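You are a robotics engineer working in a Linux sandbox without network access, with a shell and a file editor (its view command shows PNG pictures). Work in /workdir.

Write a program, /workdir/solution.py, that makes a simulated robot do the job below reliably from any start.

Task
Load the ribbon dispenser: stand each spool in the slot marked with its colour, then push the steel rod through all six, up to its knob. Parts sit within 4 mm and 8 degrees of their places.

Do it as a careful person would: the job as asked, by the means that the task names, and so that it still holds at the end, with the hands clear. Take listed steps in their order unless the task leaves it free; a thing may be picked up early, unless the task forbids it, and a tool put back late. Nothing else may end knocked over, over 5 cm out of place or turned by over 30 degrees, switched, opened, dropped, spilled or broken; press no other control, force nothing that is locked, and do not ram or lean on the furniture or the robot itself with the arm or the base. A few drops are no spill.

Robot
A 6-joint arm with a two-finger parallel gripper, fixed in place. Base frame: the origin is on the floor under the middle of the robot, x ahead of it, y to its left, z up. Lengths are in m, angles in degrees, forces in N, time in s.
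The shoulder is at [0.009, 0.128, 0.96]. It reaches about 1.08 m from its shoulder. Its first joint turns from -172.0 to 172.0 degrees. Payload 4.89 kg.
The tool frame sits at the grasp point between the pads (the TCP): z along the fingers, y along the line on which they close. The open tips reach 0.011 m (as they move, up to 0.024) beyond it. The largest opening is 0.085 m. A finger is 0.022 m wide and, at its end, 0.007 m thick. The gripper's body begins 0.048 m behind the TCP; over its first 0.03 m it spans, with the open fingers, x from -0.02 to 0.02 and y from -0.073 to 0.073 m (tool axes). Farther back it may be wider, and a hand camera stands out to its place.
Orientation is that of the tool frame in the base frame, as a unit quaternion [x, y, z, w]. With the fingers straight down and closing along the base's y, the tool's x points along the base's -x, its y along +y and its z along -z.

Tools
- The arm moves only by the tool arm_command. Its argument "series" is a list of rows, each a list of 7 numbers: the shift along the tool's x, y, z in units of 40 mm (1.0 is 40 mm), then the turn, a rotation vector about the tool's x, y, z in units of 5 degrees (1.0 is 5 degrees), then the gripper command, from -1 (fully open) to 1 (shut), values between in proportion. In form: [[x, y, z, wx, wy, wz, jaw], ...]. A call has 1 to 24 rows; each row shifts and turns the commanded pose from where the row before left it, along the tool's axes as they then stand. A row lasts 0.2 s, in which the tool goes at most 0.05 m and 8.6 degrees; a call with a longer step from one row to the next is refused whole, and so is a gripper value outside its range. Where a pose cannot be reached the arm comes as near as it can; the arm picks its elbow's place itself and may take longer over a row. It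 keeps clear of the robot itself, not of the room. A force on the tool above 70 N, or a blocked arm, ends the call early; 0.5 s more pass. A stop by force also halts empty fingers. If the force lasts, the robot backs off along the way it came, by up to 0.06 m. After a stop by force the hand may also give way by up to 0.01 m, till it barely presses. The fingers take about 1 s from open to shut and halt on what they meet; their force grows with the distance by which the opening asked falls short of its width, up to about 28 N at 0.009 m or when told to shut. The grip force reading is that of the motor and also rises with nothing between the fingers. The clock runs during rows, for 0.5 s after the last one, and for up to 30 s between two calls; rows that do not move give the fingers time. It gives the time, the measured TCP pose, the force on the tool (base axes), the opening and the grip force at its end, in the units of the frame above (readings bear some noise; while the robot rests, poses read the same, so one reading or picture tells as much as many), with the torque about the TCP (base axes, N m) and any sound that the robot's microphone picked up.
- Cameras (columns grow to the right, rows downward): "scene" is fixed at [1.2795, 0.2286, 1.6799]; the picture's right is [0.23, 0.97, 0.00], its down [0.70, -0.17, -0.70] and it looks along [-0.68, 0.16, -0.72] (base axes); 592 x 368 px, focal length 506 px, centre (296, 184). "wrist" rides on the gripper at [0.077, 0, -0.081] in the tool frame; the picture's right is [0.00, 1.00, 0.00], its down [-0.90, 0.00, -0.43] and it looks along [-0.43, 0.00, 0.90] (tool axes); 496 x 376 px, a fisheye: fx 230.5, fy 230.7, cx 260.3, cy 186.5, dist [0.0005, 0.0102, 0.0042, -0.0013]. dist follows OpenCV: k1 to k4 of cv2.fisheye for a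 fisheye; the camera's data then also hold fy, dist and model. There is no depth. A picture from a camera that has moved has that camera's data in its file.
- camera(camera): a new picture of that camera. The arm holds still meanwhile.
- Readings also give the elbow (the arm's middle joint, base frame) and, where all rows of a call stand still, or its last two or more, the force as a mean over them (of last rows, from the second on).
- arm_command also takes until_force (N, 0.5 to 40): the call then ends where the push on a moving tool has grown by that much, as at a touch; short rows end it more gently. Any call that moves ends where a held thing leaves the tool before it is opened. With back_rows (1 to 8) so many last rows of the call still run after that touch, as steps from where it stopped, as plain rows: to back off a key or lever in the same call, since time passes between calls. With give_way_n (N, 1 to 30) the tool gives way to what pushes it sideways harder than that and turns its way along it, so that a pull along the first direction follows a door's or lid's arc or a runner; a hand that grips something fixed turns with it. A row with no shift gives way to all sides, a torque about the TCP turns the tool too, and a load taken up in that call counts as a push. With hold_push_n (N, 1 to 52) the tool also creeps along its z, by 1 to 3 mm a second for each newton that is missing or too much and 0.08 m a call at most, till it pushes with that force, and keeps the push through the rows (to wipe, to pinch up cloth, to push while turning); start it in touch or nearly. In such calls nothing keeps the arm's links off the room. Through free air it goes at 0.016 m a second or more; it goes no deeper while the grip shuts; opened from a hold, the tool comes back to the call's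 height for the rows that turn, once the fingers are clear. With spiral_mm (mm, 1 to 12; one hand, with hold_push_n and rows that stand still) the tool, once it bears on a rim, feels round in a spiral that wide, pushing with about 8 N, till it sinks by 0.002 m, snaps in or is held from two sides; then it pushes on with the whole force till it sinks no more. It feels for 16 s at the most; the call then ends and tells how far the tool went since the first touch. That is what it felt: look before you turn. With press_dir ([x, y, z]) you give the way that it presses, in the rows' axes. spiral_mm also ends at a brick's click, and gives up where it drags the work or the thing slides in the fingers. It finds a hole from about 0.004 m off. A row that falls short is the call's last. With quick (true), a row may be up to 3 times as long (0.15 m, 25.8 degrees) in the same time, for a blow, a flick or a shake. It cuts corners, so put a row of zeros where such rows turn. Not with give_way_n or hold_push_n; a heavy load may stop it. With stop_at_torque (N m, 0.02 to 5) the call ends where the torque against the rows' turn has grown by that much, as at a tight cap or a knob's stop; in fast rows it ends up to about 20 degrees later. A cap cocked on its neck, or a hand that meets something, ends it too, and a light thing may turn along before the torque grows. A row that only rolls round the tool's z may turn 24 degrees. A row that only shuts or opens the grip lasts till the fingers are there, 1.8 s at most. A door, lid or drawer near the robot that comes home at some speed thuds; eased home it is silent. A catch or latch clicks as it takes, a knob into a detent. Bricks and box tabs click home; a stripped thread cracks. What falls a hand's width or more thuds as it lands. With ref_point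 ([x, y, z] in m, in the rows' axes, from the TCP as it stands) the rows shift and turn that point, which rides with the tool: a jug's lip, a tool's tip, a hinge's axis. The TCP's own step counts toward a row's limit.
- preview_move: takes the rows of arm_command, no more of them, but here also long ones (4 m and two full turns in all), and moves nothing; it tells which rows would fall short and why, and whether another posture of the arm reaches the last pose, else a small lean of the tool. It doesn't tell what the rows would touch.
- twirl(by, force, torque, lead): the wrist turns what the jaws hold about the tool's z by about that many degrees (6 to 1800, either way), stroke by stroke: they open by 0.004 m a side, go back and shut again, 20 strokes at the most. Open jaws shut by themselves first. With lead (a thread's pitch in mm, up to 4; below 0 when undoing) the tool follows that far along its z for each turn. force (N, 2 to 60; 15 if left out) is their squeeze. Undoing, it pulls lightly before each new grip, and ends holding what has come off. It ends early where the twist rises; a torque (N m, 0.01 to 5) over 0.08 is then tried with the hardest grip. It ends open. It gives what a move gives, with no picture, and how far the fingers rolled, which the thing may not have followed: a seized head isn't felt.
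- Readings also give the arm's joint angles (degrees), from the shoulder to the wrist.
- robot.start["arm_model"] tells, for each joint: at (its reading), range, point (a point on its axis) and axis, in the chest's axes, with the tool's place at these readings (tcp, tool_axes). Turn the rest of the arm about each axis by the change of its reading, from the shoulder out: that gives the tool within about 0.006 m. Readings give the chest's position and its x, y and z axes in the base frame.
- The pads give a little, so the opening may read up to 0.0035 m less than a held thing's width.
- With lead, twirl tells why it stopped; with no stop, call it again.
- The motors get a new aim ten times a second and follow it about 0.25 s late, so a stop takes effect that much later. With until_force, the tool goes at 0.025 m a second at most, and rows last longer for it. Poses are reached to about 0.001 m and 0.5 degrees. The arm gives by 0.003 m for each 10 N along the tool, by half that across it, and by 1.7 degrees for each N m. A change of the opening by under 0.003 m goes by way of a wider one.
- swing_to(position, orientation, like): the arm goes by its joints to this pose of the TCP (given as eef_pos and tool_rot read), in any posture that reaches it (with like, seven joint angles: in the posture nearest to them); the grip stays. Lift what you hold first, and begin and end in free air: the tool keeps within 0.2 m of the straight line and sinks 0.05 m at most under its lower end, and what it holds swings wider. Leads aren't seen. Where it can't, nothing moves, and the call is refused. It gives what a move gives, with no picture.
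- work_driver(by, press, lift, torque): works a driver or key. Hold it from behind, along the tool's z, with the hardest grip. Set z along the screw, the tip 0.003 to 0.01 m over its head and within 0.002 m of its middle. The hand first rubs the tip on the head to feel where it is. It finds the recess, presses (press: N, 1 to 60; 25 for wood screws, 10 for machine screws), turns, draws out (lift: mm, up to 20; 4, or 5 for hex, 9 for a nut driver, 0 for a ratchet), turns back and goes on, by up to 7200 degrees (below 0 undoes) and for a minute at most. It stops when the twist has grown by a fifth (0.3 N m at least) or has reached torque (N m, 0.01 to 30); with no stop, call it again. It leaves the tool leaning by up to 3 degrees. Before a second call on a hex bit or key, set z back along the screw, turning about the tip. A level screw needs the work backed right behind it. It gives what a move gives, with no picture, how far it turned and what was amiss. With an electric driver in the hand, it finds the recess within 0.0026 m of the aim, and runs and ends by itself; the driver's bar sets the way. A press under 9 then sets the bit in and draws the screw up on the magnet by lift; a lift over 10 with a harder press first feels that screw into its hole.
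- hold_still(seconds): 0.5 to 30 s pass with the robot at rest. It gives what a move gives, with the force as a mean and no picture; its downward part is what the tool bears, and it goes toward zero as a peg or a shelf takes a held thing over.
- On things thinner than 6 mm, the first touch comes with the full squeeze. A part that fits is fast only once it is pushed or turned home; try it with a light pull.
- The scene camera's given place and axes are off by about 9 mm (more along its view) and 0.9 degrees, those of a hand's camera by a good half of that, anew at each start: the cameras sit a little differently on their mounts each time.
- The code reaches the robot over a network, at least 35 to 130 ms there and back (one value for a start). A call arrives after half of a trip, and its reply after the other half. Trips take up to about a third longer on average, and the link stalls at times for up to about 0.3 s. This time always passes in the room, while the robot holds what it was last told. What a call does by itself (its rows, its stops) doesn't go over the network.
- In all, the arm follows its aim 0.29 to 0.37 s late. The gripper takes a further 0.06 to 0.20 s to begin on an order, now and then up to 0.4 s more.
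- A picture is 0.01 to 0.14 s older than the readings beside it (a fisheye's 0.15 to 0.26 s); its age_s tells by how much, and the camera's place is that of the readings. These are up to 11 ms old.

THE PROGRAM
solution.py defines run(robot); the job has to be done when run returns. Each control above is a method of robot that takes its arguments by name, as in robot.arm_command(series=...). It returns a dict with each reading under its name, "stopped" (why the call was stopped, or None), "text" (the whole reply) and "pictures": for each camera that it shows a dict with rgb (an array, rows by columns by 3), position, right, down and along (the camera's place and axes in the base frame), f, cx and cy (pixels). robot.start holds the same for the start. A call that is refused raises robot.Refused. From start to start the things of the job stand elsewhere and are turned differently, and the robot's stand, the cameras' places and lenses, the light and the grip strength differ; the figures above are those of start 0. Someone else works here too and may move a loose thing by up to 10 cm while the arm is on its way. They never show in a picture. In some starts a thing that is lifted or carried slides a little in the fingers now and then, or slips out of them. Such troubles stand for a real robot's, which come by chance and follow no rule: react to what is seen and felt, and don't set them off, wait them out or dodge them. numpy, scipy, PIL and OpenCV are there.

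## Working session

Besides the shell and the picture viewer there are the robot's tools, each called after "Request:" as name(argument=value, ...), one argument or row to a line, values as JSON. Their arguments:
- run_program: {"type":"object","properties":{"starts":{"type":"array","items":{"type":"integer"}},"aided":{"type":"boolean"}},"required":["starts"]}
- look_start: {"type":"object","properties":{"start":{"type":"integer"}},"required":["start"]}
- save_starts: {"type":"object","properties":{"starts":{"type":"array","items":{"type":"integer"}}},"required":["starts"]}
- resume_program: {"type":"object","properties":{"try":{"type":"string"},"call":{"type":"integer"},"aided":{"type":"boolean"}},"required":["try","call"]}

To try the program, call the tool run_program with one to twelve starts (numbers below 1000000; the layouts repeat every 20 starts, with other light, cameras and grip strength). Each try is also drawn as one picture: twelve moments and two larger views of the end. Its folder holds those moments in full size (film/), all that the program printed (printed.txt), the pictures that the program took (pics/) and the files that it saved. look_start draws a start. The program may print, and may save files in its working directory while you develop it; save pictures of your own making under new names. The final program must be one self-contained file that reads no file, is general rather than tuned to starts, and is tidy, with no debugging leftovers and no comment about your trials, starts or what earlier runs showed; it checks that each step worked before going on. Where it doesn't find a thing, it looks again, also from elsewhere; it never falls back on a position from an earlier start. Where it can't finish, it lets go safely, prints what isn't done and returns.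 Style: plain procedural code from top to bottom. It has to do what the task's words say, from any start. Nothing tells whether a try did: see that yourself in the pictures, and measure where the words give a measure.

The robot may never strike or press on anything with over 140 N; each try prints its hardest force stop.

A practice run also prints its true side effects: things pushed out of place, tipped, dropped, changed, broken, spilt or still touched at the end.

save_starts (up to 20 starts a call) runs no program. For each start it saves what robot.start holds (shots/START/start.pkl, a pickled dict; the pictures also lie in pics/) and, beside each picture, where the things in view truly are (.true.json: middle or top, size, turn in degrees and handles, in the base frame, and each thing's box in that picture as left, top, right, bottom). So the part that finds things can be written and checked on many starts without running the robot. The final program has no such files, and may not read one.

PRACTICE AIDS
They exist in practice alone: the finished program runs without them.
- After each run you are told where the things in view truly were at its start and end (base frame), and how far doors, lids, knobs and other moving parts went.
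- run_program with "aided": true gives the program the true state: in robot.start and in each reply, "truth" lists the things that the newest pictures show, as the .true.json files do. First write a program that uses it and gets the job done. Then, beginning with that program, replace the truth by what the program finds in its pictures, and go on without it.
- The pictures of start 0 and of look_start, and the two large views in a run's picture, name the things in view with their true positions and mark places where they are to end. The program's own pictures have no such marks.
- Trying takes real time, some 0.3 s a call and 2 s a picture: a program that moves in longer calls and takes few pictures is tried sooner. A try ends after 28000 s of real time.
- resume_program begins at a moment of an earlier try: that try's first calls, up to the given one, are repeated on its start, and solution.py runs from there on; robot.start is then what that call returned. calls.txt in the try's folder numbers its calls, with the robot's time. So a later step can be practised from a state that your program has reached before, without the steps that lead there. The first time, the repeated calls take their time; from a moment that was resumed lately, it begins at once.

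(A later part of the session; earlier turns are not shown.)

View /tmp/s808.png

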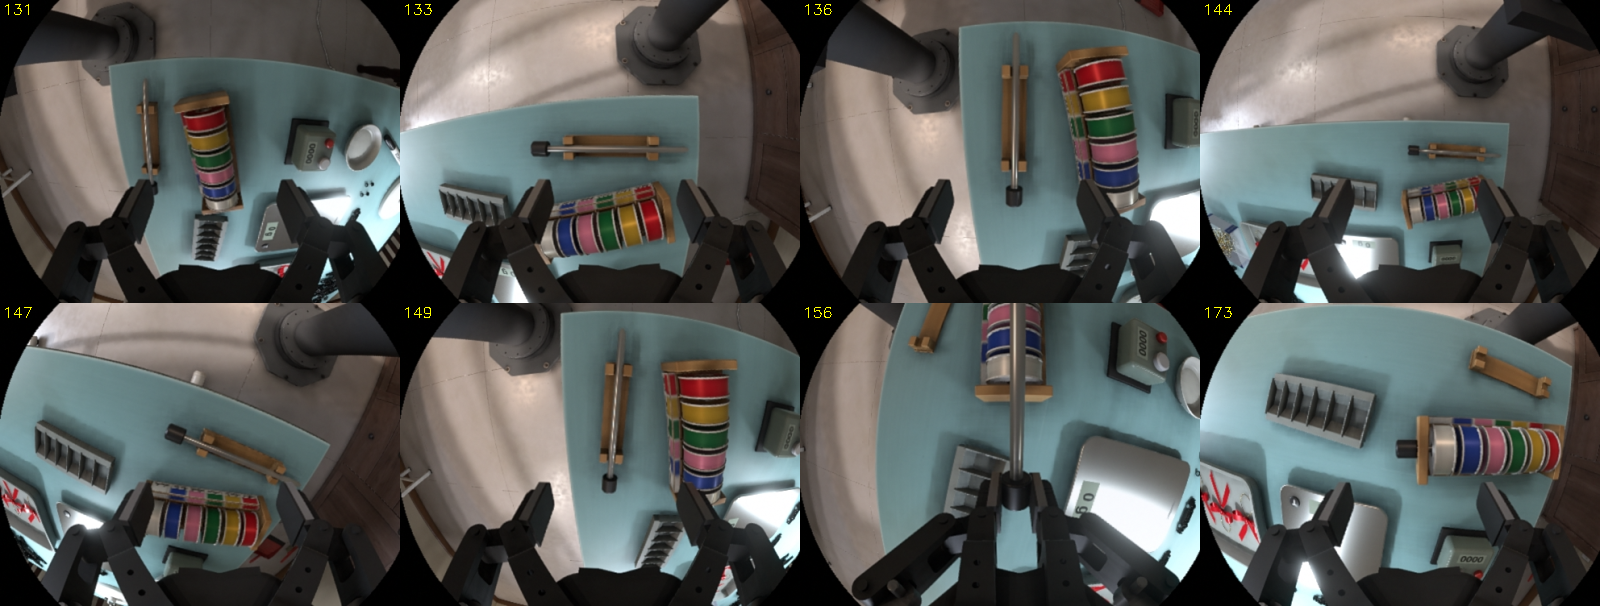

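View /tmp/s804.png

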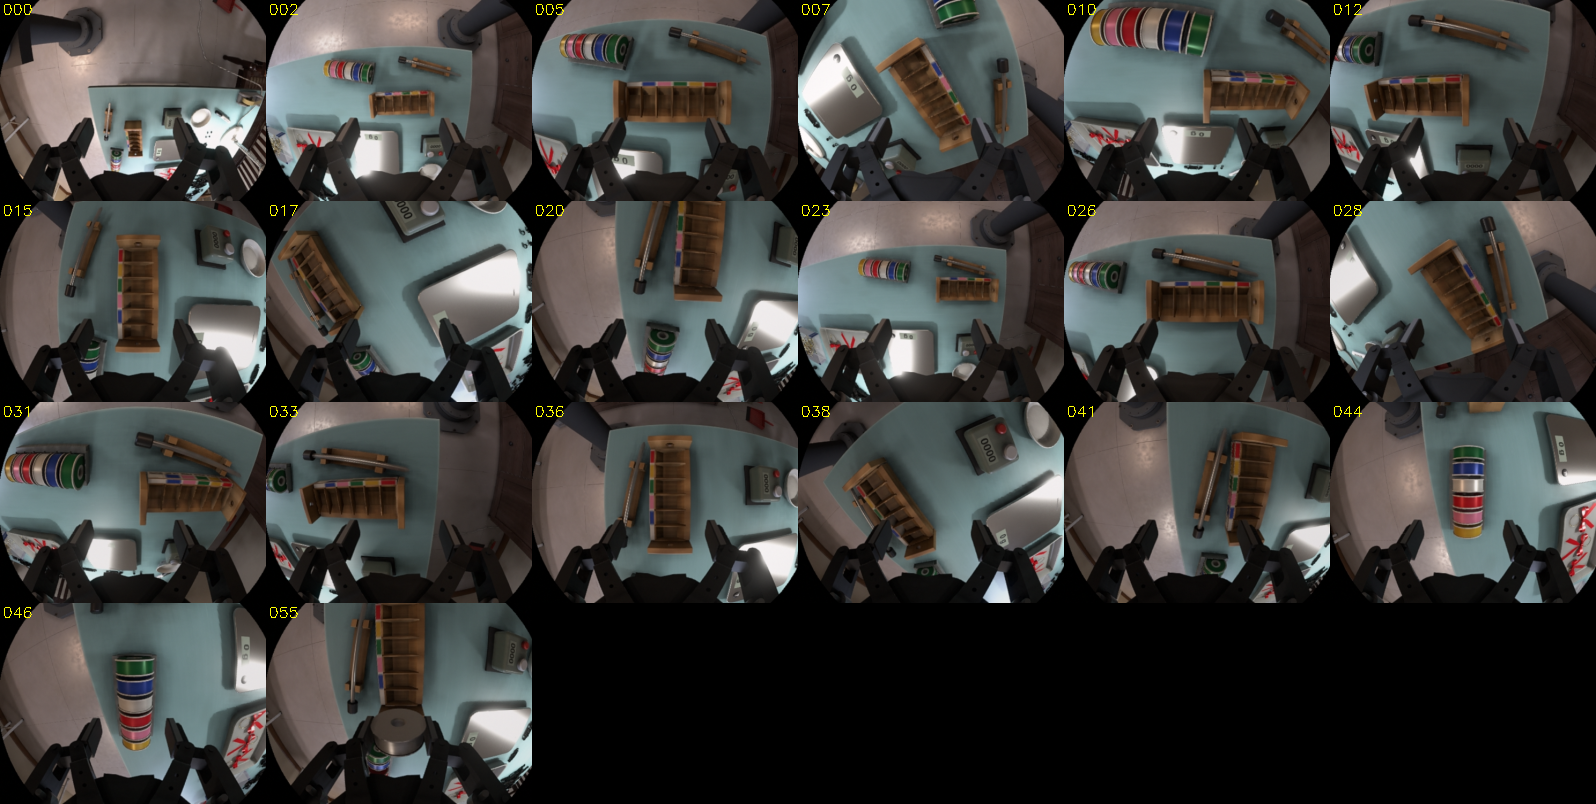

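View /tmp/s800.png

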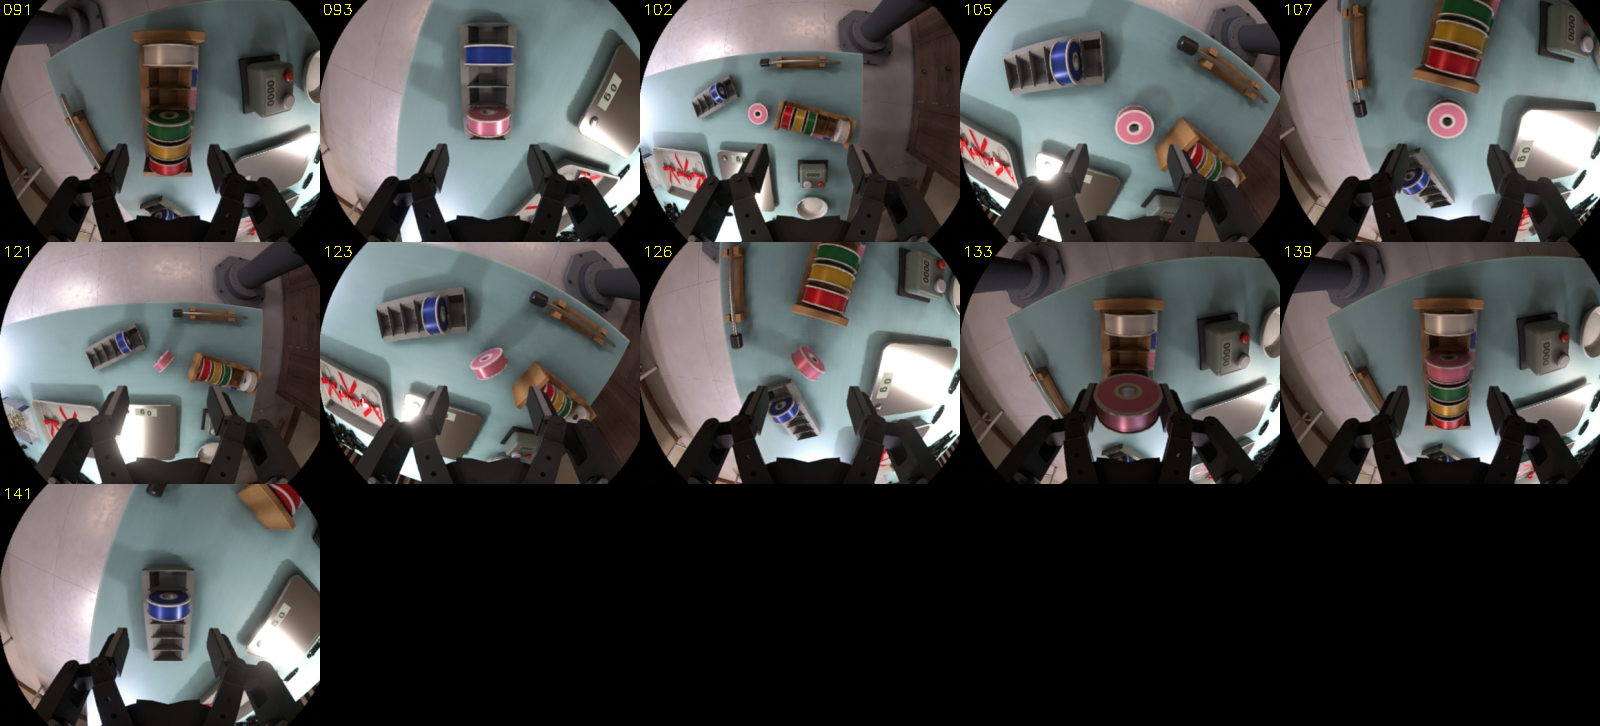

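```bash
cd /workdir && cat > /tmp/meas.py <<'EOF'
import numpy as np
# start: dispenser x y yaw | six spools x y yaw | rod x y yaw   (true end poses as printed by the runs)
D={
800:".43 .533 165 .493 .517 -105 .467 .524 -105 .442 .531 -105 .417 .537 -105 .392 .544 -105 .367 .55 -105 .417 .537 77",
801:".289 .565 -175 .353 .571 -85 .327 .569 -86 .302 .567 -85 .277 .565 -85 .25 .562 -86 .224 .561 -85 .275 .564 96",
802:".425 .593 174 .489 .586 -96 .463 .589 -96 .438 .592 -96 .412 .595 -96 .386 .598 -96 .361 .601 -96 .411 .595 87",
803:".513 .615 -7 .448 .624 -97 .473 .62 -97 .499 .616 -97 .525 .614 -97 .551 .611 -97 .576 .606 83 .526 .613 -95",
804:".45 .486 -1 .384 .488 -91 .411 .487 -91 .436 .487 -91 .462 .487 -91 .488 .487 -91 .515 .486 -91 .463 .486 -90",
805:".305 .661 177 .369 .658 -93 .343 .659 -93 .317 .661 -93 .291 .662 -93 .265 .664 -93 .239 .665 -94 .292 .662 88",
806:".439 .617 -11 .374 .631 -101 .4 .625 -101 .426 .619 78 .451 .616 -101 .477 .61 -101 .503 .604 -101 .452 .615 -100",
807:".292 .598 -1 .227 .6 -91 .253 .599 -91 .278 .599 -91 .304 .599 -91 .331 .598 -91 .357 .598 -91 .305 .598 -90",
808:".294 .516 10 .231 .504 -80 .256 .509 -80 .282 .514 -80 .307 .519 -79 .333 .523 -80 .358 .528 -80 .307 .518 -75",
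809:".342 .544 1 .277 .543 -89 .303 .544 -89 .329 .545 -89 .354 .545 -89 .381 .545 -89 .407 .545 -89 .355 .545 -88",
810:".264 .501 21 .204 .478 -69 .227 .487 -69 .252 .496 -69 .276 .506 -69 .301 .516 -69 .325 .525 -68 .277 .506 -65",
811:".319 .72 7 .253 .712 -83 .279 .716 -83 .305 .719 -83 .331 .721 -83 .357 .725 -83 .384 .728 -83 .332 .722 92",
812:".381 .547 -5 .317 .552 85 .343 .551 -95 .369 .549 -95 .394 .546 -95 .419 .544 -95 .445 .543 -95 .395 .546 -93",
813:".407 .472 14 .344 .456 -75 .368 .463 -76 .394 .468 -76 .42 .476 -76 .445 .482 -76 .47 .488 -76 .42 .475 -73",
814:".299 .452 -8 .234 .462 -98 .261 .457 83 .286 .453 82 .312 .451 -97 .337 .448 -97 .363 .444 -98 .312 .45 -95",
815:".336 .536 7 .271 .529 -84 .297 .532 -83 .323 .535 -84 .348 .537 -83 .374 .541 -84 .4 .544 -83 .349 .537 -82",
816:".285 .637 -15 .221 .655 -105 .246 .648 -105 .272 .64 75 .296 .633 75 .322 .628 -105 .347 .621 -105 .297 .633 -104",
817:".318 .536 9 .254 .526 -81 .279 .53 -81 .305 .534 -81 .33 .538 -81 .356 .542 -81 .383 .546 -81 .331 .537 -78",
818:".307 .488 13 .243 .473 -77 .268 .479 -77 .295 .486 -77 .319 .491 -78 .344 .497 -77 .37 .503 -77 .32 .491 -73",
819:".398 .584 179 .463 .583 -90 .437 .583 -91 .411 .584 -91 .385 .585 -91 .359 .585 -91 .333 .585 -91 .385 .584 91"}
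for s,t in D.items():
    a=np.array(t.split(),float).reshape(-1,3); d=a[0]; u=np.array([np.cos(np.radians(d[2])),np.sin(np.radians(d[2]))])
    want=d[:2]+np.r_[(np.arange(6)-2.5)*.026,.0135][:,None]*u
    e=np.linalg.norm(a[1:,:2]-want,axis=1)*1000; ang=np.abs((a[1:,2]-d[2])%180-90)
    print(s,f"spools max {e[:6].max():.1f} mm {ang[:6].max():.0f} deg | rod {e[6]:.1f} mm {ang[6]:.0f} deg")
EOF
python /tmp/meas.py; cmp solution.py dev/final_v5.py && echo same; grep -nE "open\(|truth|imwrite|pickle|import os|sleep|print\(" solution.py
```

```text
800 spools max 1.5 mm 0 deg | rod 0.5 mm 2 deg
801 spools max 1.7 mm 1 deg | rod 0.6 mm 1 deg
802 spools max 1.4 mm 0 deg | rod 0.8 mm 3 deg
803 spools max 1.9 mm 0 deg | rod 0.5 mm 2 deg
804 spools max 2.0 mm 0 deg | rod 0.6 mm 1 deg
805 spools max 1.4 mm 1 deg | rod 0.6 mm 1 deg
806 spools max 2.0 mm 1 deg | rod 0.6 mm 1 deg
807 spools max 1.6 mm 0 deg | rod 0.6 mm 1 deg
808 spools max 1.2 mm 1 deg | rod 0.5 mm 5 deg
809 spools max 1.3 mm 0 deg | rod 0.9 mm 1 deg
810 spools max 1.2 mm 1 deg | rod 0.4 mm 4 deg
811 spools max 1.5 mm 0 deg | rod 0.5 mm 5 deg
812 spools max 1.8 mm 0 deg | rod 0.6 mm 2 deg
813 spools max 1.2 mm 1 deg | rod 0.3 mm 3 deg
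814 spools max 1.6 mm 1 deg | rod 0.4 mm 3 deg
815 spools max 1.1 mm 1 deg | rod 0.8 mm 1 deg
816 spools max 1.7 mm 0 deg | rod 1.2 mm 1 deg
817 spools max 0.8 mm 0 deg | rod 1.2 mm 3 deg
818 spools max 1.1 mm 1 deg | rod 0.2 mm 4 deg
819 spools max 0.8 mm 1 deg | rod 0.6 mm 2 deg
same
1459:        print("Done: six spools stand in their slots and the rod is in up to its knob.")
1462:        print(f"Not done ({reason}). Not in place: {', '.join(left)}.")
1466:        print(f"The hand could not be taken clear ({reason}).")
```

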